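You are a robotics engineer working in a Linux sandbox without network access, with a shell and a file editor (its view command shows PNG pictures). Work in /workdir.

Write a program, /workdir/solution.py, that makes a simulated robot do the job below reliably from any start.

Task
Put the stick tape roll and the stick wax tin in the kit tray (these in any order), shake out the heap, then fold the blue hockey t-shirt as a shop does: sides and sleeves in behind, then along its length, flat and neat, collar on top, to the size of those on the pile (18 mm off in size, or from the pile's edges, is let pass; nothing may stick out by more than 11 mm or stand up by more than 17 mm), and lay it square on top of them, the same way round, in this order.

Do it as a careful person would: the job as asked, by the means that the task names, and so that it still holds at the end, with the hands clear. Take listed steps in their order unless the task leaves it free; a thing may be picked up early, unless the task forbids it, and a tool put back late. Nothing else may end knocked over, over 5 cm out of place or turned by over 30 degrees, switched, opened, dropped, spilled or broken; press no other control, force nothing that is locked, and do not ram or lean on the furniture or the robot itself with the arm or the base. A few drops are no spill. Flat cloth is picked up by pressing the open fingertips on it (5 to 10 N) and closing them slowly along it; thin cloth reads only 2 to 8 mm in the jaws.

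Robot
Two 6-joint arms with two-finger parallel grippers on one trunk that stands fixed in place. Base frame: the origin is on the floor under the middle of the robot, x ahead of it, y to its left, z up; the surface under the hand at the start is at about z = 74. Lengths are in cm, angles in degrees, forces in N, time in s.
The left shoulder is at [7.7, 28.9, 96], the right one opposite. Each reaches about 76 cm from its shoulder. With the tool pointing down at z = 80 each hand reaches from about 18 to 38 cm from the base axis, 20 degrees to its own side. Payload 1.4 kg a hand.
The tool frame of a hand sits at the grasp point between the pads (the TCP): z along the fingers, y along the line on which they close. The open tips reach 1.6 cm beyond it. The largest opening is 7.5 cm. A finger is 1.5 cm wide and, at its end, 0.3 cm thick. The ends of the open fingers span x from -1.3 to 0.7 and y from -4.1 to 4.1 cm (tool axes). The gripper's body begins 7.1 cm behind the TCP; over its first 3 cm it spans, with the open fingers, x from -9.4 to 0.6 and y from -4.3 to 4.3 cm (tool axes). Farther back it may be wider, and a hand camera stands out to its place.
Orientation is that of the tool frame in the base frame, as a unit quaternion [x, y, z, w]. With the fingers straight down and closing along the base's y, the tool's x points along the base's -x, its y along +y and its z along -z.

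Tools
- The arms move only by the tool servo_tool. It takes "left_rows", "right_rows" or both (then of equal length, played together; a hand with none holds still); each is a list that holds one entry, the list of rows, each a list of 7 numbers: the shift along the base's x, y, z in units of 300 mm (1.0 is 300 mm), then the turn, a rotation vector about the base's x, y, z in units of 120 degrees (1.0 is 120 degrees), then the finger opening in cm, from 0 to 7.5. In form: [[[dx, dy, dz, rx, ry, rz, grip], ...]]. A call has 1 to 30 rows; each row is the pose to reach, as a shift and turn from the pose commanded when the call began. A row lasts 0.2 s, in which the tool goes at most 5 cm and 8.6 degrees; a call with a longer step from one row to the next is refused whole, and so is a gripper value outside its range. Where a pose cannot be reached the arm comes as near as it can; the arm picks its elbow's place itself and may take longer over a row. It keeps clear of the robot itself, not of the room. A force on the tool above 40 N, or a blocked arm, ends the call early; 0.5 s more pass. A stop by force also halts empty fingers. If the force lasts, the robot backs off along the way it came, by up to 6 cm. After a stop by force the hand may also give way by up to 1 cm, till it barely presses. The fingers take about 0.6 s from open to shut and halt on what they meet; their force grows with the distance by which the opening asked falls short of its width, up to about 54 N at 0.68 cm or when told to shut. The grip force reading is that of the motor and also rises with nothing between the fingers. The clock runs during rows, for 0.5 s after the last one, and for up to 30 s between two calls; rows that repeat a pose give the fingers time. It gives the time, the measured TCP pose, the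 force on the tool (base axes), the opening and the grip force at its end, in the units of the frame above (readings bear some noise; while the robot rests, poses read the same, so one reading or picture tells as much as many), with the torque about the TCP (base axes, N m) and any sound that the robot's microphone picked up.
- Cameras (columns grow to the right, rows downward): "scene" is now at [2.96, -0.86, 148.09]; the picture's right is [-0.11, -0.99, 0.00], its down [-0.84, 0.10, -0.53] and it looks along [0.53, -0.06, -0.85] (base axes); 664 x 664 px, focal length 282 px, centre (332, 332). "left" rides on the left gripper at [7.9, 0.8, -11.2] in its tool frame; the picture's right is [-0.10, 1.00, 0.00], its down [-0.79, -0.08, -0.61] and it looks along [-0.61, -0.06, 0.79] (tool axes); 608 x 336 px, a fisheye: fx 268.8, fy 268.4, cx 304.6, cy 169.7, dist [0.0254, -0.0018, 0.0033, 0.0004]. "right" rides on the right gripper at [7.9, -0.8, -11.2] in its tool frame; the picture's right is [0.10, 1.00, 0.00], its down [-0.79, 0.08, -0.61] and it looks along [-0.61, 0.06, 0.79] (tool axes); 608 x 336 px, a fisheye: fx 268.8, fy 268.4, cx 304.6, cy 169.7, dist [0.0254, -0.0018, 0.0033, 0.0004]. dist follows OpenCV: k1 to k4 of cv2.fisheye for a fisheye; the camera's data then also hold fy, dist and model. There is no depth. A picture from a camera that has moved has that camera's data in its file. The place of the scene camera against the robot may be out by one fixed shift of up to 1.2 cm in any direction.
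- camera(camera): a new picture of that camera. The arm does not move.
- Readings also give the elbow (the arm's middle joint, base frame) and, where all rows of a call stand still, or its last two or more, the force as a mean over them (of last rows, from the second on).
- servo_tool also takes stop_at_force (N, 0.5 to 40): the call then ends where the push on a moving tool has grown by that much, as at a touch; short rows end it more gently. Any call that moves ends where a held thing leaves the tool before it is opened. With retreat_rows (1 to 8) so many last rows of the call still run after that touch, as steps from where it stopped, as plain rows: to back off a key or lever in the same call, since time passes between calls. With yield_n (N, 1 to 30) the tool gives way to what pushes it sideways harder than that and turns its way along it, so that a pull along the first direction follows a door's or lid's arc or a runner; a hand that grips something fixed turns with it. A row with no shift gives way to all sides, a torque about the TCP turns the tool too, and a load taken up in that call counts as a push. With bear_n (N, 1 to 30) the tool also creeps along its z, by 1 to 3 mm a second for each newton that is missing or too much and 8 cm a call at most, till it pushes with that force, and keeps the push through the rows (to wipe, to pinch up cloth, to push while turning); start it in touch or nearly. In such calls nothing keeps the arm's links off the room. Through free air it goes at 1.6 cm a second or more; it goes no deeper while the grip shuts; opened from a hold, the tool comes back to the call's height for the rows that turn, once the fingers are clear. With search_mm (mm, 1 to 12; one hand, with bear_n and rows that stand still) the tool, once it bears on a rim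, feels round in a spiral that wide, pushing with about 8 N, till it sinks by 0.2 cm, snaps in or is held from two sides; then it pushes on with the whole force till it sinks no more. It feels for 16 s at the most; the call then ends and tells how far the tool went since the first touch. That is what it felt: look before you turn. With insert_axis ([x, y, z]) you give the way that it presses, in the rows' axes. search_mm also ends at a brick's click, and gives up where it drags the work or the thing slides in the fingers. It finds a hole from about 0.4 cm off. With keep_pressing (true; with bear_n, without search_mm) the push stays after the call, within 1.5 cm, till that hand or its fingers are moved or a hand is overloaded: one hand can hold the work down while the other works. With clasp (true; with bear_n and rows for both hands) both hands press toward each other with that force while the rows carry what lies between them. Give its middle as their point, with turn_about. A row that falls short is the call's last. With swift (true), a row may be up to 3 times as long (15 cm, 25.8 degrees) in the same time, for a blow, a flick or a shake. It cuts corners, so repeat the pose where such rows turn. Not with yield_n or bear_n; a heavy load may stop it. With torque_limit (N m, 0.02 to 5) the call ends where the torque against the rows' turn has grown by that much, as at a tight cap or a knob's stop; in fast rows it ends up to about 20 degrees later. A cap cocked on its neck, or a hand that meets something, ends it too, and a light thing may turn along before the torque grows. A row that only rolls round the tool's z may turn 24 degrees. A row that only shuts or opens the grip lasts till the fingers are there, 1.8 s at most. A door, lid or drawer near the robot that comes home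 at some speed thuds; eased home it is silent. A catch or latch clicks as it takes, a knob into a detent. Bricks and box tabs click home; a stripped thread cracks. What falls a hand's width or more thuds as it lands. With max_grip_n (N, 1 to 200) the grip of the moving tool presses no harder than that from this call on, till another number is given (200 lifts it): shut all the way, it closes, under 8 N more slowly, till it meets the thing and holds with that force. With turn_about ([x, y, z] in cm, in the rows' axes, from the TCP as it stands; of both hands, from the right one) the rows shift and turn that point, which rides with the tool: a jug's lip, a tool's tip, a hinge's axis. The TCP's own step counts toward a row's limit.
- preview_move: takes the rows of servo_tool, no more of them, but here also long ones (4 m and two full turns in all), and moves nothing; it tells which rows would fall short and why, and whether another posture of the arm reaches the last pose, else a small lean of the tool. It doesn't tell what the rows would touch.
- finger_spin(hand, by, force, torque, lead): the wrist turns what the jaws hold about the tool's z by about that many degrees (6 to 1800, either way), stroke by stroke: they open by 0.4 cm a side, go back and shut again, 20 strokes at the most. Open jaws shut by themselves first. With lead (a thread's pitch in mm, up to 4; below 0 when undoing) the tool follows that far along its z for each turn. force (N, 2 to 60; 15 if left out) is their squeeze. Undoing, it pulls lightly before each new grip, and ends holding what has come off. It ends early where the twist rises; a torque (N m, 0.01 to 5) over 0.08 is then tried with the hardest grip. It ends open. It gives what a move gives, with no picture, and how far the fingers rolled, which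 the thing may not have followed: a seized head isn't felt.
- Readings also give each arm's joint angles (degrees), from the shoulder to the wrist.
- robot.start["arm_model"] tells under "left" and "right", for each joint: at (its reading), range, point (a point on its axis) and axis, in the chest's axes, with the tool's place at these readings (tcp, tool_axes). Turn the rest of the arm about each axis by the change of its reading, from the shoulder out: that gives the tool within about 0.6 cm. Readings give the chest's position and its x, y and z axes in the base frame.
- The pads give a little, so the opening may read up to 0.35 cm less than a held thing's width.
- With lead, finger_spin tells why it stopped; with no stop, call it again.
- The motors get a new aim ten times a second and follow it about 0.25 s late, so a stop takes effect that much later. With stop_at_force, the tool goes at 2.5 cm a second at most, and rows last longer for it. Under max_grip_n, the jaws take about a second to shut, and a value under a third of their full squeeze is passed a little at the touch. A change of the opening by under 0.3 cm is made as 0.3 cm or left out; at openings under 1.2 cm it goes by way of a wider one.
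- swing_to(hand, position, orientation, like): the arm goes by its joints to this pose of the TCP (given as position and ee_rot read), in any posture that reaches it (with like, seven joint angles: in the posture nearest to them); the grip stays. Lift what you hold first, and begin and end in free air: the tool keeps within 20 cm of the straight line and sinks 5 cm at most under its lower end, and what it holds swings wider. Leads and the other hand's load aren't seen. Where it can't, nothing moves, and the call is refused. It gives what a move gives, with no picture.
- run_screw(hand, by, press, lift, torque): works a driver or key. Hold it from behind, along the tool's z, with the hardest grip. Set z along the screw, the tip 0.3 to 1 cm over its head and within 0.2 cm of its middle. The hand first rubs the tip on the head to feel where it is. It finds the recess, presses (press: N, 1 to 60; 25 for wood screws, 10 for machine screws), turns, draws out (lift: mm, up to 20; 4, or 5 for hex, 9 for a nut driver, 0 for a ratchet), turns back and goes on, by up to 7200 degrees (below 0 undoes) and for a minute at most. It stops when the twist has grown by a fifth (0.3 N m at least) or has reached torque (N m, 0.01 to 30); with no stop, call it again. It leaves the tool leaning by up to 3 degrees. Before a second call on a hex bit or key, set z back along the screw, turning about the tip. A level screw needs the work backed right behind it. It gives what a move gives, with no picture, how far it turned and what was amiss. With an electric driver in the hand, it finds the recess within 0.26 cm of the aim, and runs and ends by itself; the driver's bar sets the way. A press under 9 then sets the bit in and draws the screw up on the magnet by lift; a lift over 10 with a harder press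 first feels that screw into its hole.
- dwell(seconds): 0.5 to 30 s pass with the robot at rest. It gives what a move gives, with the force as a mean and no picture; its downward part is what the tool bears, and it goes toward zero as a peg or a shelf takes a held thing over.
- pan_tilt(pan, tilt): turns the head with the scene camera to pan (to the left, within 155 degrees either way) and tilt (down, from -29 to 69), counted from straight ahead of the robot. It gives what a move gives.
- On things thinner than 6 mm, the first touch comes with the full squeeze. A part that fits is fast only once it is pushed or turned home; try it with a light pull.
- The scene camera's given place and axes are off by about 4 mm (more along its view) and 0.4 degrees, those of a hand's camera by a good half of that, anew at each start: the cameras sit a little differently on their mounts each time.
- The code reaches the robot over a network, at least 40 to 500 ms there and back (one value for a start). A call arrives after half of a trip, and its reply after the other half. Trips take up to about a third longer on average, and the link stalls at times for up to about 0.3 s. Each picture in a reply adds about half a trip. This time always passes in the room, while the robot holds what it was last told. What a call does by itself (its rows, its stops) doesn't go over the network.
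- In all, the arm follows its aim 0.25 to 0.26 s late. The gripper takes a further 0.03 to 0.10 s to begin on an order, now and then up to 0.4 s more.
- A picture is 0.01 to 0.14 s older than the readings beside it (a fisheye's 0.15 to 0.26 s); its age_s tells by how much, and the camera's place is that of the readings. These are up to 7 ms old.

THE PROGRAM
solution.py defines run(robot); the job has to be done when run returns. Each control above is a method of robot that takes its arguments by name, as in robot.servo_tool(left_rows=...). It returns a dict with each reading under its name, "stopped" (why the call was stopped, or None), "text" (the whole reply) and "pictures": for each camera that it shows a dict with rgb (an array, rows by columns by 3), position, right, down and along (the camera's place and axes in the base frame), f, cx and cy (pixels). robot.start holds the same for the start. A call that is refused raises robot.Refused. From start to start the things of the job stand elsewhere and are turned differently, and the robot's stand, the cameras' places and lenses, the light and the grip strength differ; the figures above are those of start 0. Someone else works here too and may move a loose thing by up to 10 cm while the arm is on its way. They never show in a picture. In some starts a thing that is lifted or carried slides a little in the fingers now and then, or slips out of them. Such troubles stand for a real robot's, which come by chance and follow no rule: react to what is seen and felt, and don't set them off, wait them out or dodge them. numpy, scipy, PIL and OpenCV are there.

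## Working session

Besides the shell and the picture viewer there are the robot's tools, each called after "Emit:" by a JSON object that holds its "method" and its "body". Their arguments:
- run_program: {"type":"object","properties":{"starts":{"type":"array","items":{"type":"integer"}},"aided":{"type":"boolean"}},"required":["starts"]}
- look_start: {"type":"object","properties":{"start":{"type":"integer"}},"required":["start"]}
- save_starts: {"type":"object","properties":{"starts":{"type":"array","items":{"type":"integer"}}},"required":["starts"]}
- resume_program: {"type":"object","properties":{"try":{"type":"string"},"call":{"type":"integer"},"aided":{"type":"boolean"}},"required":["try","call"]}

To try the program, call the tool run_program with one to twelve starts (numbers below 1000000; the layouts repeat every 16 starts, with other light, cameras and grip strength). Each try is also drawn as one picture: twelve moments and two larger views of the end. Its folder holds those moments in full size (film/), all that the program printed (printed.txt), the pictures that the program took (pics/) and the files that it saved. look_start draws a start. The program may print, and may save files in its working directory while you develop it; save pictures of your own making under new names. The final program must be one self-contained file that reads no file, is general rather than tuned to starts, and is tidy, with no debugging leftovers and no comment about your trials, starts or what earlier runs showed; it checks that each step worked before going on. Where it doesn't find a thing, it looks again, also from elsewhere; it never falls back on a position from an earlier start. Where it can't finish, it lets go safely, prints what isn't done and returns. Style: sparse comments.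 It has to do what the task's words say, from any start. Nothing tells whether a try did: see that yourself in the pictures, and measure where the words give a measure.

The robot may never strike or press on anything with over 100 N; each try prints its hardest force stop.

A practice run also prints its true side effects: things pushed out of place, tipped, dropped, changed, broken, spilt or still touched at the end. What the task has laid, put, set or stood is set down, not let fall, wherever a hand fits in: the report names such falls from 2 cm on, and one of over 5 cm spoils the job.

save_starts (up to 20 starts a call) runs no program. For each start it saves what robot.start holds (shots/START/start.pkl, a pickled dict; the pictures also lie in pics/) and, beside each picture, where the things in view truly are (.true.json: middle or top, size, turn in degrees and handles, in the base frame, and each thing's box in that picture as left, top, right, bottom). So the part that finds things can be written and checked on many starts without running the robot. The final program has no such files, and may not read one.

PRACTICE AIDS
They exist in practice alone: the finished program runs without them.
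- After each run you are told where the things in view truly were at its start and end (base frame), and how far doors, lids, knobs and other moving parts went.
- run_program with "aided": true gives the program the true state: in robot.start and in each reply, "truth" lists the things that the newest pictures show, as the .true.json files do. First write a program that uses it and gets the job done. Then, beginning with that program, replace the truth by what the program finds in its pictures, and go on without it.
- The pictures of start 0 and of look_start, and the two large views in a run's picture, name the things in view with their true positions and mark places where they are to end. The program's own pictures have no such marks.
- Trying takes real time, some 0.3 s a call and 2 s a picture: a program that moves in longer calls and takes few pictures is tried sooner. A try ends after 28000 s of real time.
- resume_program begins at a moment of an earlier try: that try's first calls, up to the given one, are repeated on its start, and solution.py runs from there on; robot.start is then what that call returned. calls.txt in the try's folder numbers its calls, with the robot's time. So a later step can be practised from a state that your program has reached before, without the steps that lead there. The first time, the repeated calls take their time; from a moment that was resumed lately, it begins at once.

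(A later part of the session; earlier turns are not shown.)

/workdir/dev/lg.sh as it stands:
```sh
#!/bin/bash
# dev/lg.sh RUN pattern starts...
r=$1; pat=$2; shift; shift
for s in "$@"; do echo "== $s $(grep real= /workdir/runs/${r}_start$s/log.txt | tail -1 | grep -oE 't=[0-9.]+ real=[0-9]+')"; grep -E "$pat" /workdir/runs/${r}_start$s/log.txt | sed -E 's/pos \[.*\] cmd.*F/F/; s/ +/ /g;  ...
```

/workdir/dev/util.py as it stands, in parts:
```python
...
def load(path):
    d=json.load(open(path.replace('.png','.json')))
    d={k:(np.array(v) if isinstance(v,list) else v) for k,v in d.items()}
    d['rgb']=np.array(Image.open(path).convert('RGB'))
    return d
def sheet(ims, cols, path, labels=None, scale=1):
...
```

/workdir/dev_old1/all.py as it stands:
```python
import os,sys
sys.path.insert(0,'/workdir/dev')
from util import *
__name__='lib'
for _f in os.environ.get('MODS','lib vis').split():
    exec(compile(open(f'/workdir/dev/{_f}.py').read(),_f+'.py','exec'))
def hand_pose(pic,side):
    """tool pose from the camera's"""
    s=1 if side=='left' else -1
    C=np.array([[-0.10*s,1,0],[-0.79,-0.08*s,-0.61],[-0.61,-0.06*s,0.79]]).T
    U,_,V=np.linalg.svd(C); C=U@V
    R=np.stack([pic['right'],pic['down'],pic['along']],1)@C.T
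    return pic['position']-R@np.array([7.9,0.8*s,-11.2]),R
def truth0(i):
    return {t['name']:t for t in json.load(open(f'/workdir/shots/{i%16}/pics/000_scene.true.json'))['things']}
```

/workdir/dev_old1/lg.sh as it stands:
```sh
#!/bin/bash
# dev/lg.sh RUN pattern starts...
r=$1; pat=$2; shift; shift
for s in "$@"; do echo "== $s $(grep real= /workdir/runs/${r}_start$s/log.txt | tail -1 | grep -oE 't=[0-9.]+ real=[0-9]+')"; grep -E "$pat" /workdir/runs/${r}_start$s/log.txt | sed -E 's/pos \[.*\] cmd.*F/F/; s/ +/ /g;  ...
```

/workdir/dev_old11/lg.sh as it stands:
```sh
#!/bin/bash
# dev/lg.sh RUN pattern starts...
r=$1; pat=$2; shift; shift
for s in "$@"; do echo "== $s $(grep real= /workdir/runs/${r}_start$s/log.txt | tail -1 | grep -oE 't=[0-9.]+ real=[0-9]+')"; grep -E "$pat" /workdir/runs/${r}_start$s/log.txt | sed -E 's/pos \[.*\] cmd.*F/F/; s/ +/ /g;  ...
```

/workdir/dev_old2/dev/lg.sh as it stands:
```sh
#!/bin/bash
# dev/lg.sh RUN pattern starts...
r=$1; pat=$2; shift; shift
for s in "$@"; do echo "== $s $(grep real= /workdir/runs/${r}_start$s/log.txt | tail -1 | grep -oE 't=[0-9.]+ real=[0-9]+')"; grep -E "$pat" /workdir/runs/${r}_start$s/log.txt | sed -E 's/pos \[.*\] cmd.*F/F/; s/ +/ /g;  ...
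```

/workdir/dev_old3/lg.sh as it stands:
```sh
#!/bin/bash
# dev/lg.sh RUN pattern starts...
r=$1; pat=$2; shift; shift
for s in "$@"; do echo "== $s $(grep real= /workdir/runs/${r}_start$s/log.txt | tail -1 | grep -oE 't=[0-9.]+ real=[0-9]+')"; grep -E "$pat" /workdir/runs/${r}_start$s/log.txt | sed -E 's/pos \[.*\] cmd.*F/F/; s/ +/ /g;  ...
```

```bash
cd /workdir/dev; W=170 ./lg.sh 030 'BODY|FIT| s: |Trying|LAID' 117 112 126 116 114 | cut -c1-190 | tail -150; timeout 60 python3 /tmp/f4.py 030 113 115
```

```text
== 117 t=745.0 real=6717
FIT 0 [ 69.9 -15.3] -156.5 14.21
LAID (0, 0, True) [27. -3.7] 6.0 [4.2 5.7] collar 1.75
FIT 0 [28.8 -2.3] 2.0 1.91
BODY [27.3 -1. ] 2.0 1.01 sleeves [5.9 4.4] hem 33.25 short 2.45 collar 2.34 edge 28.5
FIT 0 [28.5 -2.8] 3.0 1.25
BODY [26.9 -1.4] 0.5 0.85 sleeves [8.8 8.1] hem 33.7 short 3.29 collar 2.64 edge 28.5
FIT 0 [24.7 -2.1] 2.0 0.89
BODY [24.6 -0.8] 1.0 0.8 sleeves [8.1 8.5] hem 33.7 short 2.12 collar 2.87 edge 28.5
FIT 1 [24.7 -0.9] 2.0 0.32 [15.40, 20.75]
FIT 0 [24.7 -1.8] 2.0 0.88
BODY [24.6 -1.1] 1.25 0.8 sleeves [8.2 8.6] hem 33.75 short 2.17 collar 2.99 edge 28.5
FIT 1 [24.7 -0.9] 2.0 0.32 [15.40, 20.75]
FIT 0 [24.7 -1.8] 2.0 0.88
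BODY [24.6 -0.9] 0.75 0.81 sleeves [8.4 8.4] hem 33.85 short 2.19 collar 2.87 edge 28.5
LAID (0, 0, True) [30.6 -0.6] -15.75 [ 9.1 -4.9] collar 16.9
LAID (0, 35, False) [29.8 -0.2] -14.5 [ 7.1 -3.3] collar 16.1
LAID (42, 0, True) [30.2 1.1] -16.5 [ 8.7 -4.4] collar 17.88
== 112 t=695.1 real=7024
FIT 0 [ 22.5 -12.5] -10.75 14.33
LAID (0, 0, True) [22.8 -1.5] 3.25 [3.5 6.3] collar 2.84
LAID (0, 35, False) [23.4 -3.1] 4.25 [3.7 3.8] collar 2.3
FIT 0 [25. -4.] 2.0 2.05
BODY [24.8 -5.4] 4.0 1.13 sleeves [4. 3.7] hem 34.2 short 2.05 collar 2.04 edge 27.5
FIT 0 [ 28.1 -10. ] 7.75 2.69
BODY [ 25.5 -12.8] 12.0 1.05 sleeves [6.8 6.3] hem 24.75 short 7.09 collar 3.17 edge 27.5
FIT 0 [ 24.5 -12.8] 8.75 1.41
BODY [ 24.2 -14.3] 10.75 0.75 sleeves [9.1 3.6] hem 33.5 short 2.83 collar 3.48 edge 27.5
FIT 0 [ 27.5 -19.8] 14.25 2.54
BODY [ 24.3 -22.2] 16.75 0.76 sleeves [6.7 4.8] hem 25.1 short 6.71 collar 3.34 edge 27.5
FIT 0 [ 28.4 -23.9] 20.0 3.13
BODY [ 23.9 -25.1] 16.5 1.01 sleeves [9.2 4.3] hem 36.4 short 9.14 collar 2.13 edge 27.5
LAID (0, 0, True) [24.4 -5.1] 8.5 [3.3 6.5] collar 3.29
LAID (0, 35, False) [24.6 -5.4] 8.5 [3.1 6. ] collar 3.86
LAID (42, 0, True) [24.3 -4.2] 8.0 [1.5 6.2] collar 5.17
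LAID (-25, 0, False) [24. -3.1] 7.0 [2.5 7. ] collar 4.12
LAID (0, 0, True) [24. -4.8] 7.0 [1.1 7.7] collar 3.33
FIT 0 [23.5 -3.6] 6.75 1.6
BODY [21.5 -5.7] 9.25 0.92 sleeves [ 9.6 10.5] hem 27.0 short 6.6 collar 3.47 edge 27.5
FIT 0 [22.7 -4.2] 6.0 1.44
BODY [20.7 -7.1] 10.75 0.86 sleeves [8.2 9.8] hem 23.9 short 4.62 collar 3.54 edge 27.5
== 126 t=690.3 real=7142
FIT 0 [ 62.4 -46.1] 126.0 13.81
FIT 0 [25.1 13.7] -43.75 6.72
LAID (0, 0, True) [24.6 -5.1] 6.75 [-0.1 8.9] collar 2.99
LAID (0, 35, False) [25.9 -7.1] 10.75 [-1.9 4.5] collar 4.22
LAID (42, 0, True) [25.9 -7.2] 10.75 [-0.2 3.4] collar 5.26
LAID (-25, 0, False) [25.9 -7.4] 10.75 [-0.9 2.8] collar 4.09
LAID (0, 0, True) [25.4 -6.5] 9.25 [-0.2 5.8] collar 3.35
FIT 0 [25.6 -6.4] 9.75 2.43
BODY [23.2 -8.6] 10.75 1.04 sleeves [ 9. 11.1] hem 23.9 short 8.12 collar 3.4 edge 28.25
FIT 0 [23.1 -6.8] 7.0 1.49
BODY [ 21.8 -10. ] 12.0 1.03 sleeves [ 7.3 10.5] hem 24.05 short 4.43 collar 4.06 edge 28.25
FIT 0 [22.1 -7. ] 7.75 2.05
BODY [ 19.3 -10.4] 12.0 1.12 sleeves [ 8.3 10.9] hem 18.4 short 7.09 collar 3.66 edge 28.25
== 116 t=688.2 real=6520
FIT 0 [ 25.7 -18.8] -1.5 0.34
FIT 0 [ 25.7 -18.8] -1.5 0.35
LAID (0, 0, True) [23.6 -2.9] 0.0 [7. 3.6] collar 2.88
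LAID (0, 35, False) [23.8 -3.4] 0.75 [6.5 1.6] collar 4.14
LAID (42, 0, True) [22.3 -0. ] -6.25 [6. 3.9] collar 4.04
FIT 0 [23.8 0.1] -2.0 2.6
BODY [22.8 4.3] -10.0 1.7 sleeves [7.5 2.5] hem 29.7 short 6.93 collar 2.57 edge 23.25
FIT 0 [23.2 -0. ] -4.5 1.82
BODY [21.6 3.3] -10.5 1.45 sleeves [11.4 7.2] hem 29.65 short 5.18 collar 2.89 edge 23.25
FIT 0 [20.5 6.3] -10.0 1.31
BODY [19.8 5.4] -8.25 1.29 sleeves [8.1 9.7] hem 31.15 short 2.96 collar 3.54 edge 23.25
LAID (0, 0, True) [21.5 -5.1] 12.0 [-0.5 7.8] collar 3.52
LAID (0, 35, False) [22.3 -5. ] 10.0 [-0.2 3.4] collar 3.37
LAID (42, 0, True) [22.4 -4.8] 9.5 [0.2 4.7] collar 4.05
LAID (-25, 0, False) [21.9 -7.4] 13.5 [-1.1 2.7] collar 4.16
LAID (0, 0, True) [21.2 -5.9] 12.0 [-2.2 8.4] collar 3.94
FIT 0 [21.8 -4.6] 10.0 2.3
BODY [19.1 -6.6] 12.5 0.93 sleeves [ 8. 10.4] hem 23.15 short 7.64 collar 3.38 edge 23.25
FIT 0 [18.6 -5.3] 6.5 1.36
BODY [16.9 -8.2] 11.5 0.9 sleeves [7.2 9.7] hem 28.15 short 4.53 collar 3.4 edge 23.25
FIT 0 [17.1 -5.6] 7.5 1.87
BODY [14.5 -7. ] 9.0 0.83 sleeves [9.3 9.5] hem 26.1 short 6.79 collar 3.78 edge 23.25
== 114 t=747.6 real=7206
FIT 0 [ 23. -18.] 0.5 0.21
FIT 0 [ 23. -18.] 0.5 0.21
LAID (0, 0, True) [22. -3.1] -4.5 [8.2 2.6] collar 4.08
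LAID (0, 35, False) [22.5 -4.1] -2.0 [8.1 3.4] collar 2.91
FIT 0 [23.4 -3.3] 0.5 1.74
BODY [22.7 -2.6] -0.5 1.01 sleeves [7.3 3.9] hem 34.25 short 1.94 collar 3.12 edge 19.75
FIT 0 [22.8 -3.1] 1.75 1.45
BODY [21.4 -4.9] 2.5 0.86 sleeves [9.8 9.4] hem 34.3 short 3.72 collar 3.53 edge 19.75
FIT 0 [20.2 -4.3] 1.25 1.12
BODY [18.9 -5.1] 0.5 0.68 sleeves [8.8 8.3] hem 34.65 short 2.45 collar 3.63 edge 19.75
FIT 1 [18.4 2.3] 2.25 0.47 [8.75, 8.45]
FIT 1 [18.5 2.4] 1.75 0.46 [8.60, 8.60]
FIT 1 [18.5 16.1] -4.0 1.63 [None, -2.19]
FIT 0 [58.1 22.6] -125.0 8.3
LAID (0, 0, True) [23.4 -1.3] 0.5 [4.3 7.8] collar 1.75
FIT 0 [24.1 -1. ] -0.5 1.94
BODY [22.6 -1.6] 0.5 1.1 sleeves [4.3 7.5] hem 33.2 short 2.66 collar 2.75 edge 19.75
FIT 0 [24.6 2.5] -4.5 1.49
BODY [22.7 3. ] -5.75 0.75 sleeves [6.4 9.3] hem 32.65 short 4.0 collar 3.71 edge 19.75
FIT 0 [19.7 3. ] -8.25 1.1
BODY [18.7 3. ] -9.25 0.75 sleeves [8.2 7.8] hem 34.0 short 2.25 collar 4.01 edge 19.75
```

```bash
cd /workdir/dev; cat lg.sh; ls -d ../tries/030* 2>/dev/null | head -3; ls ..; W=170 ./lg.sh 030 'outline|TROUBLE|MARK|STEP' 117 | tail -32; sed -n '/^def shift_of_outline/,/^def /p' vis.py; sed -n '/^def overhang/,/^def /p;/^def in_sight/,/^def /p' *.py | head -30
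```

```text
#!/bin/bash
# dev/lg.sh RUN pattern starts...
r=$1; pat=$2; shift; shift
for s in "$@"; do echo "== $s $(grep real= /workdir/runs/${r}_start$s/log.txt | tail -1 | grep -oE 't=[0-9.]+ real=[0-9]+')"; grep -E "$pat" /workdir/runs/${r}_start$s/log.txt | sed -E 's/pos \[.*\] cmd.*F/F/; s/ +/ /g; s/([0-9]\.[0-9]{2})[0-9]+/\1/g; s/out of reach, approached as far as the arm can//' | cut -c1-${W:-140}; done
dev
dev_old1
dev_old10
dev_old11
dev_old2
dev_old3
dev_old4
dev_old5
dev_old6
dev_old7
dev_old8
dev_old9
pics
runs
shots
solution.py
start0
v
 outline left at [32.1 12. ] was [-0.5 -2.1] now [-0.7 -1.5] misfit 0.1 pitch 0.0 yaw 25.5
 outline left at [32.1 12. ] was [-0.7 -1.5] now [-0.7 -1.6] misfit 0.1 pitch 0.0 yaw 25.5
 outline right at [ 32. -17.6] was [ 0.4 -1.8] now [-0.5 -1.8] misfit 0.06 pitch 0.0 yaw -24.5
 outline right at [ 32. -17.6] was [-0.5 -1.8] now [-1. -1.7] misfit 0.06 pitch 0.0 yaw -24.5
 outline right at [ 32.2 -16.8] was [-0.9 -1.8] now [-1.5 -1.9] misfit 0.17 pitch 0.0 yaw -24.5
 outline right at [ 32.2 -16.8] was [-1.5 -1.9] now [-1.5 -1.7] misfit 0.08 pitch -0.0 yaw -24.5
MARK fold_first_side 270
 outline right at [29.3 14.2] was [-0.5 -1.7] now [-0.5 -1.7] misfit 9.0 pitch 6.0 yaw 37.0
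TROUBLE the t-shirt is not where it was 
MARK fold_first_side 275
 outline right at [29.3 14.4] was [-0.5 -1.7] now [-0.5 -1.7] misfit 9.0 pitch 6.0 yaw 37.0
TROUBLE the t-shirt is not where it was 
MARK tug_hem 280
 outline left at [29.3 12.7] was [-0.4 -1.4] now [-0.4 -1.4] misfit 9.0 pitch 0.0 yaw 25.75
TROUBLE the t-shirt is not where it was 
MARK shake_out 285
 outline right at [ 62.8 -24. ] was [-0.5 -1.7] now [-1.3 -1.5] misfit 0.11 pitch 24.0 yaw -15.77
 outline left at [29.8 6.9] was [-0.4 -1.4] now [-0.2 -2.5] misfit 0.05 pitch 0.0 yaw -50.45
 outline left at [29.8 6.9] was [-0.2 -2.5] now [-1.2 -2.4] misfit 0.1 pitch 0.0 yaw -50.45
 outline right at [39.5 -3.3] was [-0.8 -1.6] now [ 0.2 -1.7] misfit 0.08 pitch 0.0 yaw 71.96
 outline right at [39.5 -3.3] was [ 0.2 -1.7] now [ 0. -1.9] misfit 0.13 pitch 0.0 yaw 71.96
 outline left at [50.1 17.9] was [-0.7 -1.9] now [ 0.1 -1.4] misfit 0.08 pitch 0.0 yaw 59.67
 outline left at [50.1 17.9] was [ 0.1 -1.4] now [-0.5 -1.3] misfit 0.2 pitch 0.0 yaw 59.67
 outline left at [50.1 17.9] was [-0.5 -1.3] now [-0.7 -1.3] misfit 0.17 pitch 0.0 yaw 59.67
 outline right at [ 40.3 -10.9] was [-0.4 -1.8] now [ 0. -2.] misfit 0.06 pitch 0.0 yaw 95.6
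 outline right at [ 40.3 -10.9] was [ 0. -2.] now [ 0. -2.] misfit 9.0 pitch 0.0 yaw 95.6
MARK spread 364
 outline left at [31.3 22.3] was [-0.7 -1.6] now [-0.6 -1. ] misfit 0.1 pitch 0.0 yaw 52.25
 outline left at [31.3 22.3] was [-0.6 -1. ] now [-0.6 -0.9] misfit 0.12 pitch 0.0 yaw 52.25
 outline right at [54.4 4.4] was [-0.2 -1.9] now [ 1. -2.] misfit 0.09 pitch 29.0 yaw 52.25
 outline right at [54.4 4.4] was [ 0.8 -2.2] now [ 0.2 -2.6] misfit 0.36 pitch 29.0 yaw 52.25
 outline right at [54.4 4.4] was [ 0.3 -2.5] now [ 1.1 -1.1] misfit 0.22 pitch 29.0 yaw 52.25
def shift_of_outline(view, mask, at, guess, height):
    """How far the hand's camera sees the cloth's outline near at from where the mask has it, and the misfit."""
    blue = view.plan('blue', TABLE + height)
    rim = GRID[blue & ~grown(blue, -1) & grown(view.plan('seen', TABLE + height), -2) & grown(opened(~blue, 3), 2)]
    rim = rim[norm(rim - at - guess) < 13]
    if len(rim) < 20:
        return guess, 0.0 if area(blue & (norm(GRID - at - guess) < 6)) > 50 else 9.0
    field, weight = outside_by(mask), np.exp(-norm(rim - at - guess) ** 2 / 60)

    def misfit(q):
        moved = Frame(at, q[2])(*((rim - at - q[:2]) * (1 + q[3])).T)
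        return float(np.minimum(np.abs(sample(field, to_cell(moved), 9) + RES / 2), 1.5) @ weight / weight.sum())

    def score(q):
        return -misfit(q) - 0.01 * norm(q[:2] - guess) ** 2 - 0.003 * q[2] ** 2 - 10 * q[3] ** 2

    q, _ = max((climb(score, (*(guess + d), 0, 0), (0.5, 0.5, 2, 0.03), 4) for d in (0, *RING[::4] * 1.6)), key=lambda f: f[1])
    return q[:2], misfit(q)


def find_seam(view, F, s, height):
def overhang(A):
    return np.abs(GRID[..., 0] - A.edge + 3) < 3


def in_sight(A, mask):
def in_sight(A, mask):
    """All but the strip of the table's edge that the cloth hangs over."""
    return ~(overhang(A) & grown(mask & overhang(A), 8).any(0))


def look_for(A, find):
```

```bash
cd /workdir/dev; cat /tmp/f4.py; sed -n 1,255p fold.py
```

```text
import sys
exec(open('/workdir/dev/all.py').read())
from util import *
import re
run=sys.argv[1]; ims=[];labs=[]
for s in sys.argv[2:]:
    d=f'/workdir/runs/{run}_start{s}'
    txt=open(d+'/log.txt').read()
    m=re.findall(r'PACKET \[ *([-\d.]+) +([-\d.]+) *\] ([-\d.]+).*pile \[ *([-\d.]+) +([-\d.]+) *\] ([-\d.]+)',txt)
    if not m: continue
    x,y,yaw,px,py,pyaw=map(float,m[-1])
    looks=sorted(glob.glob(d+'/tags/*look_scene.png'))
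    pk=sorted(glob.glob(d+'/tags/*packet_scene.png'))[-1]
    en=sorted(glob.glob(d+'/tags/*end_scene.png'))
    P=Frame(Frame((x,y),yaw)(12,0),yaw); Q=Frame((px,py),pyaw)
    def cut(f,Fr,z,half=19,res=0.14):
        p=load(f); v=View(p)
        a=np.arange(half,-half,-res); A_,B_=np.meshgrid(a,a,indexing='ij')
        pts=Fr(A_.ravel(),B_.ravel())
        uv=v.pixel(np.c_[pts,np.full(len(pts),z)])
        uv=np.array(uv[0] if isinstance(uv,tuple) else uv,np.float32).reshape(len(a),len(a),2)
        im=cv2.remap(p['rgb'],uv[...,0],uv[...,1],cv2.INTER_CUBIC)
        c=len(a)/2
        for k,col in ((0,(0,255,0)),(1.8,(255,255,0))):
            cv2.rectangle(im,(int(c-(10.2+k)/res),int(c-(11.7+k)/res)),(int(c+(10.2+k)/res),int(c+(11.7+k)/res)),col,1)
        return im
    ims+= [cut(pk,P,76.0), cut(pk,Q,77.5)]+[cut(f,Q,79.5) for f in en[-1:]]
    labs+=[f'{s} packet',f'{s} pile']+[f'{s} end' for f in en[-1:]]
sheet(ims,6,'/workdir/v/a.png',labs)


# ---------------------------------------------------------------- where to fold

HALF = np.array([9.15, 9.15])
HELD = np.array([(1.8, 15.2), (37.4, 23.9)])
LENGTH = 48.6
LEFT_AT_HEM, RIGHT_AT_HEM = ('left', 'right'), ('right', 'left')


def strain(hand, points, height=0.0, facing=None):
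    """How awkward it is for the fingertips to be at the points."""
    points = np.reshape(points, (-1, 2))
    if facing is not None:
        height -= 0.13 * beyond(abs(wrap(facing - radial(hand, points[0]), 180)), 15)
    far = stretch_to(hand, points)
    over = beyond(far, 58 + height)
    return float((over + 0.5 * over ** 2 + 4 * beyond(22 + 0.4 * np.clip(far - 44, 0, 16), points[:, 0])).sum())


def crowding(boxes, points, room):
    short = [beyond(room, distance_to_box(box, size, points).min()) for box, size in zip(boxes, (TRAY, PILE)) if box]
    return float(sum(3 * s + 1.5 * s ** 2 for s in short))


def hem_hold(A, G, s):
    """The point of the side seam nearest to the hem that lies on the table."""
    return G(1.8 + beyond(A.edge + 0.8, G(1.8, s * 16.1)[0]), s * 16.1)


def cuff_holds(G, s):
    """Points along the cuff, from the sleeve's tip back."""
    back = np.arange(9.0)
    return G(37.8 - 0.88 * back, s * (25.2 - 0.45 * back))


def side_cost(A, boxes, G, s, hands):
    """For taking up the side s of the t-shirt at G, with one hand at the hem corner and one at the cuff."""
    at_cuff, cuff = min(((strain(hands[1], p, 2.5) + 6 * i, p) for i, p in enumerate(cuff_holds(G, s)[::2])), key=lambda o: o[0])
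    hem, camera = hem_hold(A, G, s), cuff - 12 * dirv(radial(hands[1], cuff))
    return (strain(hands[0], hem, np.interp(hem[0], (23, 30, 50), (-8, -5, 0))) + at_cuff
            + 3 * beyond(G.local(hem)[0], 2.3) ** 1.5 + crowding(boxes, np.array([hem, cuff]), 5)
            + crowding(boxes, camera, 4) * (stretch_to(hands[1], cuff) > 57))


def turned_in_cost(G, s, hands):
    return sum(strain(h, G(a, s * (2 * half - b - 1.0)), 5) for h, (a, b), half in zip(hands, HELD, HALF))


def shoulder_pull(A, G):
    """How far the strip at G has to slide toward its hem for both hands to reach its shoulders, and at what cost."""
    def cost(pull):
        return (sum(strain(h, G(46.4 - pull, s * 9.5), -1, G.yaw - s * 32) for h, s in SIDE.items())
                + beyond(A.edge - 13, G(-pull, 0)[0]) ** 1.5 + 0.15 * pull + 2 * (pull > 0))

    pull = min(range(0, 31, 2), key=cost)
    return pull, cost(pull)


def rolling_place(A, G):
    """How far along its length the strip at G has to move for the last fold, and at what cost."""
    def cost(ahead):
        hands = sum(strain(h, G(ahead + 44, s * 8.3), 12 + 6 * math.sin(math.radians(G.yaw))) + strain(h, G(ahead + 5, s * 8.3), 2)
                    for h, s in SIDE.items())
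        return hands + 0.6 * (beyond(A.edge + 0.5, G(ahead, np.array([-10, 10]))[:, 0]) ** 1.5).sum() + 0.03 * ahead

    ahead = min(range(-10, 30, 2), key=cost)
    return ahead, cost(ahead)


def plan_second_side(A, F, boxes):
    """Cost and place for turning in the right side, once it is held, and for the fold after that."""
    def cost(G, drawn_by):
        rim = np.concatenate([G(np.arange(0, 52, 3.0), b) for b in (-10.4, 10.4)])
        return (turned_in_cost(G, -1, LEFT_AT_HEM) + shoulder_pull(A, G)[1] + rolling_place(A, G)[1] + crowding(boxes, rim, 2.5)
                + 0.5 * drawn_by + 5 * (drawn_by > 0))

    return min(((cost(G, d), G) for d in (0, 5, 10) for G in [Frame(F(0, -d), F.yaw)]), key=lambda o: o[0])


def plan_first_side(A, F, tray):
    """Cost, place and hands for drawing the open t-shirt by its left side to where all the folds are within reach."""
    boxes = (tray, A.pile)

    def cost(q, hands):
        G = Frame(q, q[2])
        rim = np.concatenate([G(np.arange(0, 52, 3.0), b) for b in (-10.4, 10.4)])
        moved = norm(G.o - F.o) + 0.4 * abs(G.yaw - F.yaw)
        return (strain(hands[1], G(37.4, 21.4), 15) + turned_in_cost(G, 1, hands) + side_cost(A, boxes, G, -1, LEFT_AT_HEM)
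                + plan_second_side(A, G, boxes)[0] + crowding(boxes, rim, 2.5)
                + 0.1 * moved + 0.25 * abs(G.yaw - F.yaw) + 12 * (moved > 0) + 2 * beyond(G.o[0], F.o[0] + 0.2 * (G.o - F.o)[1]))

    options = []
    for hands in (LEFT_AT_HEM, RIGHT_AT_HEM):
        start = min(((F.o[0], y, yaw) for y in range(-10, 9, 6) for yaw in (-10, 2)), key=lambda q: cost(q, hands))
        for q in (climb(lambda q: -cost(q, hands), start, (2, 3, 4), 3)[0], (*F.o, F.yaw)):
            options.append((cost(q, hands) + side_cost(A, boxes, F, 1, hands), Frame(q, q[2]), hands))
    return min(options, key=lambda o: o[0])


# ---------------------------------------------------------------- folding

def first_in_reach(A, hand, points, yaw, slack):
    return next((p for p in points if all(stance(A, hand, p + [d, 0], yaw, slack)[1] is not None for d in (-0.5, 0.5))), points[-1])


def take_side(A, F, mask, s, hands):
    """Returns the points of the t-shirt that the hands hold, as (a, distance from the middle line)."""
    H, S = fit_part(mask, F, (4, s * 18)), fit_part(mask, F, (34, s * 24))
    H = F if F(0, s * 18)[0] < A.edge else H
    log('  parts', H(0, s * 18) - F(0, s * 18), H.yaw - F.yaw, S(33, s * 24) - F(33, s * 24), S.yaw - F.yaw)  # DEV
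    seam = hem_hold(A, H, s) + np.arange(9)[:, None] * H.u
    corner = first_in_reach(A, hands[0], seam, F.yaw + s * 25, 50)
    at_hem = pinch(A, hands[0], corner, F.yaw + s * 25, 0.2 * F.u - 0.8 * s * F.v, mask, slack=50)
    make_way(A, hands[0], -s * F.v)
    cuff = first_in_reach(A, hands[1], cuff_holds(S, s), S.yaw + s * 10, 40)
    at_cuff = pinch(A, hands[1], cuff, S.yaw + s * 10, -0.4 * S.u - 0.5 * s * S.v, mask)
    return np.array([H.local(at_hem), S.local(at_cuff)]) * [1, s]


def draw_side(A, G, s, hands, held, heights):
    """Draws the t-shirt to G by the held side."""
    ends = {h: G(a, s * (b - 0.22 * z), z) + xyz(A.offset[h], 0) for h, (a, b), z in zip(hands, held, heights)}
    carry(A, {h: ([xyz(0.8 * A.tip(h) + 0.2 * end, end[2]), end], tool(G.yaw)) for h, end in ends.items()}, 2.0)
    facts(A, 'drawn', True)  # DEV


def turn_in(A, G, s, hands, held, aims):
    """Folds the held side over, the hands' cameras telling how wide the flap is."""
    paths = {}
    for h, (a, b), aim, short in zip(hands, held, aims, (3.4, 2.7)):
        first, crest = A.tip(h), 1.7 + 0.58 * (b - 9.8)
        end = G(a + 0.4, s * (2 * aim - b + short), 2.6 + A.floor[h]) + xyz(A.offset[h], 0)
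        arch = [xyz(first + (end - first) * t, max(TABLE + A.floor[h] + crest * k, first[2] * (t < 0.6)))
                for t, k in ((0.1, 0.5), (0.28, 0.9), (0.5, 1), (0.78, 0.72))]
        paths[h] = ([*arch, end], facing_within(h, end, G.yaw - s * 22))
    carry(A, paths, 3.0)
    for look in range(2):
        shifts = {}
        for h, (a, b), aim in zip(hands, held, aims):
            view, tip, z = A.close_up(h), A.felt_tip(h)[:2], 0.6 + A.floor[h]
            flap = middling(cloth_ends(view, tip + np.arange(-5, 4.1)[:, None] * G.u, s * G.v, z, b - 3))
            wide = 0.75 * (look == 0) if flap is None else b - 1.5 - flap - aim
            if h == hands[0]:
                hem = middling(cloth_ends(view, tip - s * np.arange(2.5, 6)[:, None] * G.v, -G.u, z - 0.3, a + 6))
                along = 0.0 if hem is None else np.clip(a + 0.4 - hem, -3, 3 * (G(0, s * 9)[0] > A.edge - 0.5))
            log('  flap', h, 'held', a, b, 'aim', aim, 'flap', flap, 'wide', wide, 'hem', hem, 'tip', A.felt_tip(h), 'floor', A.floor[h], 'pitch', pitch_of(A.cmd[h][1]))  # DEV
            shifts[h] = xyz(along * G.u - s * G.v * np.clip(1.8 * wide, -1.2, 6), 0) + to_height(A, h, 2.0)
        if look and max(map(norm, shifts.values())) < 1.0:
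            break
        nudge(A, shifts)
    facts(A, 'held', True)  # DEV
    let_go(A, {h: -2.5 * s * G.v for h in SIDE})
    return G


def fold_first_side(A, view, mask, F):
    cost, G, hands = plan_first_side(A, F, A.tray)
    log('place', G.o, G.yaw, hands, cost, 'without the tray', plan_first_side(A, F, None)[0])  # DEV
    if in_the_way(A.tray) and cost > plan_first_side(A, F, None)[0] + 8 and clear_tray(A):
        return F
    too_far = stretch_to(hands[1], cuff_holds(F, 1)[0]) > 66 and norm(G.o - F.o) > 5
    if too_far and clear_tray(A):
        return F
    held = take_side(A, F, mask, 1, hands)
    if too_far:
        G = Frame((max(A.edge, 24), -6), 0)
        draw_side(A, G, 1, hands, held, (2.0, 2.5))
        let_go(A, {h: 2.5 * G.v for h in SIDE})
        return G
    if norm(G.o - F.o) > 0:
        draw_side(A, G, 1, hands, held, (max(4.0, norm(held[0] - HALF_SHIRT[0]) + 1.5), 11.5))
    creased = np.clip((36.3 - hem_width(view, F)) / 2, 0, 1.4)
    return turn_in(A, G, 1, hands, held, HALF - 0.3 + creased)


def fold_line(view, F):
    """How far the cloth goes to the left at the hem and at the sleeves."""
    return [middling(cloth_ends(view, F(a, 0 * a), F.v, 0.8, 32)) for a in (np.arange(1.5, 12), np.arange(28.0, 44))]


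def fold_second_side(A, view, mask, F):
    """Makes up for what the first fold is too wide or too narrow."""
    aims = HALF - [0.3, 0] + np.clip(HALF - fold_line(view, F), -2.4, 2.4)
    log('   first', cloth_ends(view, F(np.arange(1.5, 48, 3), np.zeros(16)), F.v, 0.8, 22), aims)  # DEV
    G, held = plan_second_side(A, F, (A.tray, A.pile))[1], take_side(A, F, mask, -1, LEFT_AT_HEM)
    log('place 2', G.o, F.o)  # DEV
    if norm(G.o - F.o) > 0:
        draw_side(A, G, -1, LEFT_AT_HEM, held, (3.0, 5.0))
    return turn_in(A, G, -1, LEFT_AT_HEM, held, aims)


def fold_strip(A, view, mask, F):
    """Slides the strip within reach if it has to, or else folds it along its length."""
    pull = shoulder_pull(A, F)[0]
    log('pull', pull, rolling_place(A, F))  # DEV
    if pull:
        a = next((a for a in range(6 + pull // 3, 44) if F(a - pull, 0)[0] > max(A.edge + 2.5, 24)), 44)
        slide(A, F(a, 0), F(a - pull, 0))
        return F
    side_view(A, F(34, 0), [90, 80, 70, 60], 18, 1.5, 'strip')  # DEV
    points = GRID[mask]
    for h, s in SIDE.items():
        out = dirv(F.yaw + s * 58)
        corner = points[np.argsort(points @ out)[-6:]].mean(0)
        pinch(A, h, corner - 1.6 * out, F.yaw - s * 32, -0.6 * out, mask, 3.0, 0.9, slack=20)
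    return roll_over(A, F)


def roll_over(A, F):
    """Draws the strip into place and rolls its upper half over the lower, low enough to keep the sleeves in."""
    a, b = np.array([F.local(A.felt_tip(h) - xyz(A.offset[h], 0)) for h in SIDE]).T
    span, yaws = abs(b[0] - b[1]) / 2 - 0.2, {h: yaw_of(A.cmd[h][1]) for h in SIDE}

    def over(G, way, face=85):
        return {h: ([G(a, s * span, z + A.floor[h]) + xyz(A.offset[h], 0) for a, z in way],
                    facing_within(h, G(way[-1][0], s * span), yaws[h] + wrap(G.yaw - s * face - yaws[h], 180))) for h, s in SIDE.items()}

    draw = max(rolling_place(A, Frame(F(0, b.mean()), F.yaw))[0], 1)
    H = Frame(F(draw, b.mean()), F.yaw)
    carry(A, over(H, [(a.mean() - draw + 1, 3), (44, 8)], 32), 2.5)
    lower = A.scene().plan('blue', TABLE + 0.6) & drawn(H(np.array([4, 22, 22, 4]), np.array([-18, -18, 18, 18])))
    facts(A, 'ahead'); log('HEM', 'draw', draw, H.o, H.yaw, 'span', span, area(lower))  # DEV
    if area(lower) > 300:
        seen = oblong(GRID[lower], F.yaw)[0]
        log('HEM', seen.o, seen.yaw)  # DEV
        if abs(seen.yaw - F.yaw) < 14 and abs(H.local(seen.o)[1]) < 6:
            H = Frame(seen(-4, 0), seen.yaw)
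    carry(A, over(H, [(35, 7.5), (24, 7.5)]), 3.5)
    carry(A, over(H, [(16, 8), (11, 7.5)]), 3.5)
    to_hem, to_side = {}, {}
    for h, s in SIDE.items():
        view, tip, z = A.close_up(h), A.felt_tip(h)[:2], 0.6 + A.floor[h]
        hem = middling(cloth_ends(view, tip - s * np.arange(0.0, 4)[:, None] * H.v, -H.u, z, 17))
        to_hem[h] = H.local(tip - A.offset[h])[0] if hem is None else hem
        to_side[s] = middling(cloth_ends(view, tip - (to_hem[h] - np.arange(0.7, 3, 0.5))[:, None] * H.u, s * H.v, z, 6))
        log('  sights', h, hem, to_side[s], H.local(tip - A.offset[h]))  # DEV
    sideways = 0.0 if None in to_side.values() else np.clip((to_side[1] - to_side[-1]) / 2, -2.5, 2.5)
    ends = {h: A.tip(h) + xyz(H.u * (7.0 - to_hem[h]) + H.v * sideways, 0) for h in SIDE}
    carry(A, {h: ([end, end + to_height(A, h, 2.5)], A.cmd[h][1]) for h, end in ends.items()}, 1.5)
    facts(A, 'down', True)  # DEV
    let_go(A, {h: -6.0 * H.u - 1.5 * s * H.v for h, s in SIDE.items()})
    return Frame(H(24, 0), H.yaw + 180)


def smooth_collar(A, view, mask, F):
    """Strokes the collar's end forward where it has curled back over the print."""
    start, end = F(8, 0), F(24, 0)
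    options = {h: stance(A, h, [start, F(21, 0)], F.yaw, 30) for h in SIDE}
    hand = min(options, key=lambda h: options[h][0])
    touch(A, hand, start, options[hand][1], 7.0, force=3)
    A.move(hand, A.cmd[hand][0] + 4.5 * UP, n=3)
    low, stroke = A.tip(hand) + to_height(A, hand, 2.0), xyz(end - start, 0)
    A.glide({hand: ([low, low + stroke, low + stroke + 5 * UP], A.cmd[hand][1])}, 2.0)
    return F
```

```bash
cd /workdir/dev; ls ../runs/030_start117/ ; grep -nE 'MARK (fold_first_side|tug_hem|shake_out)' ../runs/030_start117/log.txt; sed -n '268,286p' ../runs/030_start117/calls.txt | cut -c1-110; ls ../runs/030_start117/pics | awk -F_ '$1>=268 && $1<=286' | tr '\n' ' '; sed -n '/^class View/,/^def /p' vis.py; cat util.py | head -40
```

```text
calls.txt
film
film.png
log.txt
mark_138.pkl
mark_185.pkl
mark_216.pkl
mark_241.pkl
mark_270.pkl
mark_275.pkl
mark_280.pkl
mark_285.pkl
mark_364.pkl
pics
printed.txt
solution.py
tags
65:MARK shake_out 138
159:MARK tug_hem 241
187:MARK fold_first_side 270
199:MARK fold_first_side 275
211:MARK tug_hem 280
215:MARK shake_out 285
268 442.6 s servo_tool
269 445.7 s servo_tool
270 445.9 s camera
271 456.9 s servo_tool
272 457.0 s camera
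273 458.5 s servo_tool
274 463.4 s servo_tool
275 463.6 s camera
276 474.2 s servo_tool
277 474.3 s camera
278 475.6 s servo_tool
279 480.5 s servo_tool
280 480.6 s camera
281 484.5 s servo_tool
282 484.6 s camera
283 485.9 s servo_tool
284 489.1 s servo_tool
285 489.2 s camera
286 493.6 s servo_tool
269_scene.json 269_scene.png 271_left.json 271_left.png 275_left.json 275_left.png 278_left.json 278_left.png 281_right.json 281_right.png 284_right.json 284_right.png class View:
    """A picture, its colours taken relative to the table's and sorted into the things of the job."""

    def __init__(self, pic, arms=None, fingers=None, white=None):
        self.pic = pic
        img = cv2.GaussianBlur(pic['rgb'].astype(np.float32), (0, 0), 0.7)
        hidden = self.behind_fingers(*fingers) if fingers else self.behind_arms(arms or {})
        top = sample(img * ~hidden[..., None], self.pixel(xyz(GRID[60:280:4, ::4], TABLE))).reshape(-1, 3)
        pale = top[(top.min(1) > 0.62 * top.max(1)) & (top.max(1) > 70)]
        if len(pale) > 60:
            white = np.median(pale[pale.sum(1) >= np.percentile(pale.sum(1), 40)], axis=0)
        self.white = np.full(3, 180.0) if white is None else white
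        self.colour = img / self.white.astype(np.float32)
        r, g, b = np.moveaxis(self.colour, -1, 0)
        hi, lo = self.colour.max(-1), self.colour.min(-1)
        self.masks = {
            'blue': (b > 1.5 * r + 0.02) & (b > 1.27 * g),
            'teal': (g > 1.08 * r + 0.06) & (b < 1.2 * g) & (b > 0.7 * g) & ~hidden,
            'yellow': (b < 0.55 * g) & (g > 0.62 * r) & (r > 0.45),
            'red': (r > 1.7 * g + 0.03) & (r > 1.7 * b),
            'dark': (hi < 0.45) & (b < 1.35 * r + 0.02) & (r < 1.7 * g + 0.03) & ~hidden,
            'pale': (lo > 0.55) & (lo > 0.78 * hi) & ~hidden,
            'seen': ~hidden}
        if fingers:
            self.masks['seen'] &= ~grown(opened(self.masks['dark'], 6), 4)

    def pixel(self, P):
        pic = self.pic
        x, y, z = ((np.asarray(P, float) - pic['position']) @ pic[axis] for axis in ('right', 'down', 'along'))
        scale = 1 / np.maximum(z, 1.0)
        if pic.get('model') == 'fisheye':
            r = np.maximum(np.hypot(x, y), 1e-9)
            t = np.arctan2(r, z)
            scale = t * (1 + sum(k * t ** (2 * i + 2) for i, k in enumerate(pic['dist']))) / r
        return np.stack([pic['cx'] + pic['f'] * x * scale, pic['cy'] + pic.get('fy', pic['f']) * y * scale], -1) - 0.5

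    def covered(self, corners):
        out = np.zeros(self.pic['rgb'].shape[:2], np.uint8)
        return cv2.fillConvexPoly(out, cv2.convexHull(np.round(self.pixel(corners)).astype(np.int32)), 1) > 0

    def behind_arms(self, arms):
        out = np.zeros(self.pic['rgb'].shape[:2], bool)
        for hand, (p, R, opening) in arms.items():
            balls = []
            for centre, r in zip(skeleton(hand, p, R), np.minimum(GIRTH, 5.0) + 1.0):
                across = unit(np.cross(centre - self.pic['position'], self.pic['down']))
                balls.append(centre + r * RING @ [across, unit(np.cross(centre - self.pic['position'], across))])
            for i, j in ((0, 1), (1, 4), (10, 4), (4, 5), (5, 6), (6, 8), (6, 9)):
                out |= self.covered(np.concatenate([balls[i], balls[j]]))
            if opening > 1:
                out |= self.covered(p + np.array([(x, s * (opening / 2 + t), z) for s in (-1, 1) for x, t, z in JAW]) @ R.T)
        return out

    def behind_fingers(self, p, R, opening):
        body = [(x, y, z) for x, z in ((-9.4, -6.8), (0.8, -6.8), (0.8, -12.0)) for y in np.linspace(-5, 5, 7)]
        out = self.covered(p + np.array(body) @ R.T)
        for s in (-1, 1):
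            finger = [(x, s * (opening / 2 + t), z) for z, xs, ts in FINGER for x in xs for t in ts]
            out |= self.covered(p + np.array(finger) @ R.T)
        v, u = np.indices(out.shape)
        return out | (np.hypot(u - self.pic['cx'], v - self.pic['cy']) > 1.08 * self.pic['f'])

    def plan(self, name, z=TABLE):
        """A mask seen from above, for things at the height z."""
        return sample(self.masks[name], self.pixel(xyz(GRID, z))) > 0.5

    def cloth(self, height=0.6, bridge=0):
        parts = blobs(closed(opened(self.plan('blue', TABLE + height), 1), bridge))
        if not parts or area(parts[0]) < 30:
            raise Trouble('the blue t-shirt is not in view')
        return filled(parts[0])

    def packet(self):
        """The folded t-shirt, together with its print where that comes up to its edge."""
        return filled(closed(self.cloth(1.2), 8))

    def fit_solid(self, inside, shape, start, spread, outside=None):
        """Moves a convex solid, shape(parameters) -> corners, till its silhouette covers the inside pixels best."""
        gain = inside.astype(np.float32) - (self.masks['pale'] & ~inside if outside is None else outside)

        def silhouette(q):
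            return cv2.convexHull(self.pixel(shape(q)).astype(np.float32))[:, 0]

        def score(q):
            hull = silhouette(q)
            lo = np.clip(np.floor(hull.min(0)).astype(int) - 1, 0, gain.shape[::-1])
            hi = np.clip(np.ceil(hull.max(0)).astype(int) + 2, 0, gain.shape[::-1])
            if min(hi - lo) < 2:
                return -1e9
            m = np.zeros((hi - lo)[::-1] * 3, np.uint8)
            cv2.fillConvexPoly(m, np.round(((hull - lo) * 3 + 1) * 16).astype(np.int32), 255, shift=4)
            m = cv2.resize(m, None, fx=1 / 3, fy=1 / 3, interpolation=cv2.INTER_AREA)
            return float((m * gain[lo[1]:hi[1], lo[0]:hi[0]]).sum()) / 255

        q, best = climb(score, start, spread)
        return q, best / max(cv2.contourArea(silhouette(q)), 1.0)


ROUND = {'tape roll': ('dark', 5.7), 'wax tin': ('teal', 5.0)}
ROUND_TOP = TABLE + 2.5
TRAY = (18.0, 13.0)
PILE = (23.4, 20.4)
PILE_TOP = 4.1


def box_corners(F, size, heights):
import json, glob, sys, numpy as np, cv2
from PIL import Image
def load(path):
    d=json.load(open(path.replace('.png','.json')))
    d={k:(np.array(v) if isinstance(v,list) else v) for k,v in d.items()}
    d['rgb']=np.array(Image.open(path).convert('RGB'))
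    return d
def sheet(ims, cols, path, labels=None, scale=1):
    h=max(i.shape[0] for i in ims); w=max(i.shape[1] for i in ims)
    rows=(len(ims)+cols-1)//cols
    W=np.zeros((rows*h,cols*w,3),np.uint8)
    for k,i in enumerate(ims):
        i=np.ascontiguousarray(i).copy()
        if i.ndim==2: i=np.dstack([i]*3)
        if labels: cv2.putText(i,str(labels[k]),(4,16),0,0.55,(255,0,255),2)
        W[k//cols*h:k//cols*h+i.shape[0],k%cols*w:k%cols*w+i.shape[1]]=i
    if scale!=1: W=cv2.resize(W,None,fx=scale,fy=scale,interpolation=cv2.INTER_AREA if scale<1 else cv2.INTER_CUBIC)
    Image.fromarray(W).save(path)
```

```bash
cd /workdir/dev; cat > /tmp/q1.py <<'E'
exec(open('/workdir/dev/all.py').read())
from util import *
d='/workdir/runs/030_start117/pics/'
ims=[];labs=[]
for n in ('271_left','275_left','278_left','281_right'):
    pass
import re
fs=sorted(glob.glob(d+'*.png'))
print([f.split('/')[-1] for f in fs if 255<=int(f.split('/')[-1][:3])<=290])
for f in [f for f in fs if 262<=int(f.split('/')[-1][:3])<=284 and 'scene' not in f]:
    p=load(f); ims.append(p['rgb']); labs.append(f.split('/')[-1])
sheet(ims,3,'/workdir/v/a.png',labs,0.7)
E
timeout 60 python3 /tmp/q1.py; sed -n '185,215p' ../runs/030_start117/log.txt | cut -c1-170; grep -n "def close_up" -A12 lib.py
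```

```text
['255_right.png', '259_right.png', '262_right.png', '266_scene.png', '269_scene.png', '271_left.png', '275_left.png', '278_left.png', '281_right.png', '284_right.png', '289_right.png']
FIT 0 [24.7 -2.1] 2.0 0.89
BODY [24.6 -0.8] 1.0 0.8 sleeves [8.1 8.5] hem 33.7 short 2.12 collar 2.87 edge 28.5
MARK fold_first_side 270
place [23.7 -1. ] 10.0 ('right', 'left') 62.23 without the tray 53.5
  parts [0. 0.] 0.0 [ 0.8 -1.8] 3.75
  outline right at [29.3 14.2] was [-0.5 -1.7] now [-0.5 -1.7] misfit 9.0 pitch 6.0 yaw 37.0
TROUBLE the t-shirt is not where it was 
  PTS look t=463 hR(26.9,-20.0,73.9) hL(27.6,13.7,74.5) sL(61.8,21.1,74.1) sR(62.5,-27.2,75.0) nk(72.8,-2.3,74.2) top 75.7
OBLONG [31. -2.] 2.01 41.16 print 0.81 uneven False 
 [[-16.5 -16.6 -16.7 -16.6 -16.8 -21.9 -24.3 -24.  -17.3]
 [ 17.1  16.9  16.8  16.6  16.5  20.4  23.7  23.6  19.2]] [[33.5 33.5 33.5 33.3 33.3 42.3 48.  47.5 36.5]]
FIT 1 [24.7 -0.9] 2.0 0.32 [15.400000000000018, 20.75000000000002]
FIT 0 [24.7 -1.8] 2.0 0.88
BODY [24.6 -1.1] 1.25 0.8 sleeves [8.2 8.6] hem 33.75 short 2.17 collar 2.99 edge 28.5
MARK fold_first_side 275
place [23.7 -1. ] 10.0 ('right', 'left') 64.33 without the tray 53.52
  parts [0. 0.] 0.0 [ 0.9 -2.1] 2.0
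  outline right at [29.3 14.4] was [-0.5 -1.7] now [-0.5 -1.7] misfit 9.0 pitch 6.0 yaw 37.0
TROUBLE the t-shirt is not where it was 
  PTS look t=480 hR(26.9,-20.0,73.9) hL(27.6,13.7,74.5) sL(61.8,21.1,74.1) sR(62.5,-27.2,75.0) nk(72.8,-2.3,74.2) top 75.7
OBLONG [31.  -2.1] 2.15 41.17 print 0.94 uneven False 
 [[-16.6 -16.5 -16.7 -16.6 -16.7 -21.9 -24.5 -23.9 -17.3]
 [ 17.1  16.8  16.8  16.7  16.5  20.4  23.7  23.6  19.2]] [[33.8 33.3 33.5 33.3 33.3 42.3 48.3 47.5 36.5]]
FIT 1 [24.7 -0.9] 2.0 0.32 [15.400000000000018, 20.75000000000002]
FIT 0 [24.7 -1.8] 2.0 0.88
BODY [24.6 -0.9] 0.75 0.81 sleeves [8.4 8.4] hem 33.85 short 2.19 collar 2.87 edge 28.5
MARK tug_hem 280
  outline left at [29.3 12.7] was [-0.4 -1.4] now [-0.4 -1.4] misfit 9.0 pitch 0.0 yaw 25.75
TROUBLE the t-shirt is not where it was 
  PTS look t=489 hR(26.9,-20.0,73.9) hL(27.6,13.7,74.5) sL(61.8,21.1,74.1) sR(62.5,-27.2,75.0) nk(72.8,-2.3,74.2) top 75.7
MARK shake_out 285
393:    def close_up(self, hand):
394-        view = View(self.picture(hand), fingers=(*self.pose(hand), self.width(hand)), white=self.white.get(hand))
395-        self.white[hand] = view.white
396-        return view
```

View /workdir/v/a.png

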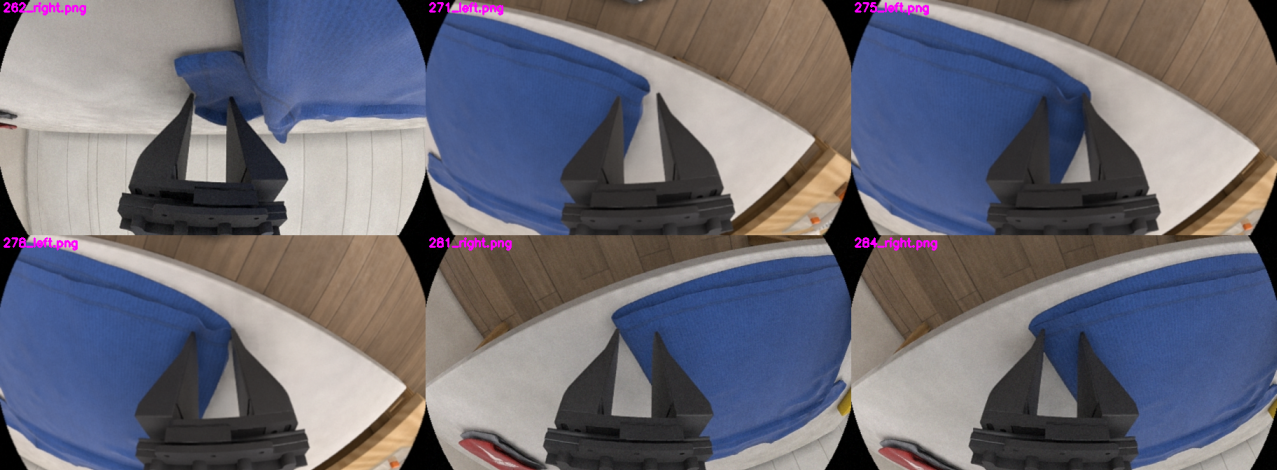

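```bash
cd /workdir/dev; cat > /tmp/q1.py <<'E'
exec(open('/workdir/dev/all.py').read())
from util import *
d='/workdir/runs/030_start117/pics/'
ims=[];labs=[]
fs=sorted(glob.glob(d+'*.png'))
print([f.split('/')[-1] for f in fs if 285<=int(f.split('/')[-1][:3])<=325])
for f in [f for f in fs if 292<=int(f.split('/')[-1][:3])<=325 and 'scene' not in f][:6]:
    p=load(f); ims.append(p['rgb']); labs.append(f.split('/')[-1])
sheet(ims,3,'/workdir/v/a.png',labs,0.7)
E
timeout 60 python3 /tmp/q1.py
```

```text
['289_right.png', '292_right.png', '296_scene.png', '299_scene.png', '301_right.png', '304_scene.png', '306_right.png', '309_scene.png', '311_left.png', '314_scene.png', '316_right.png']
```

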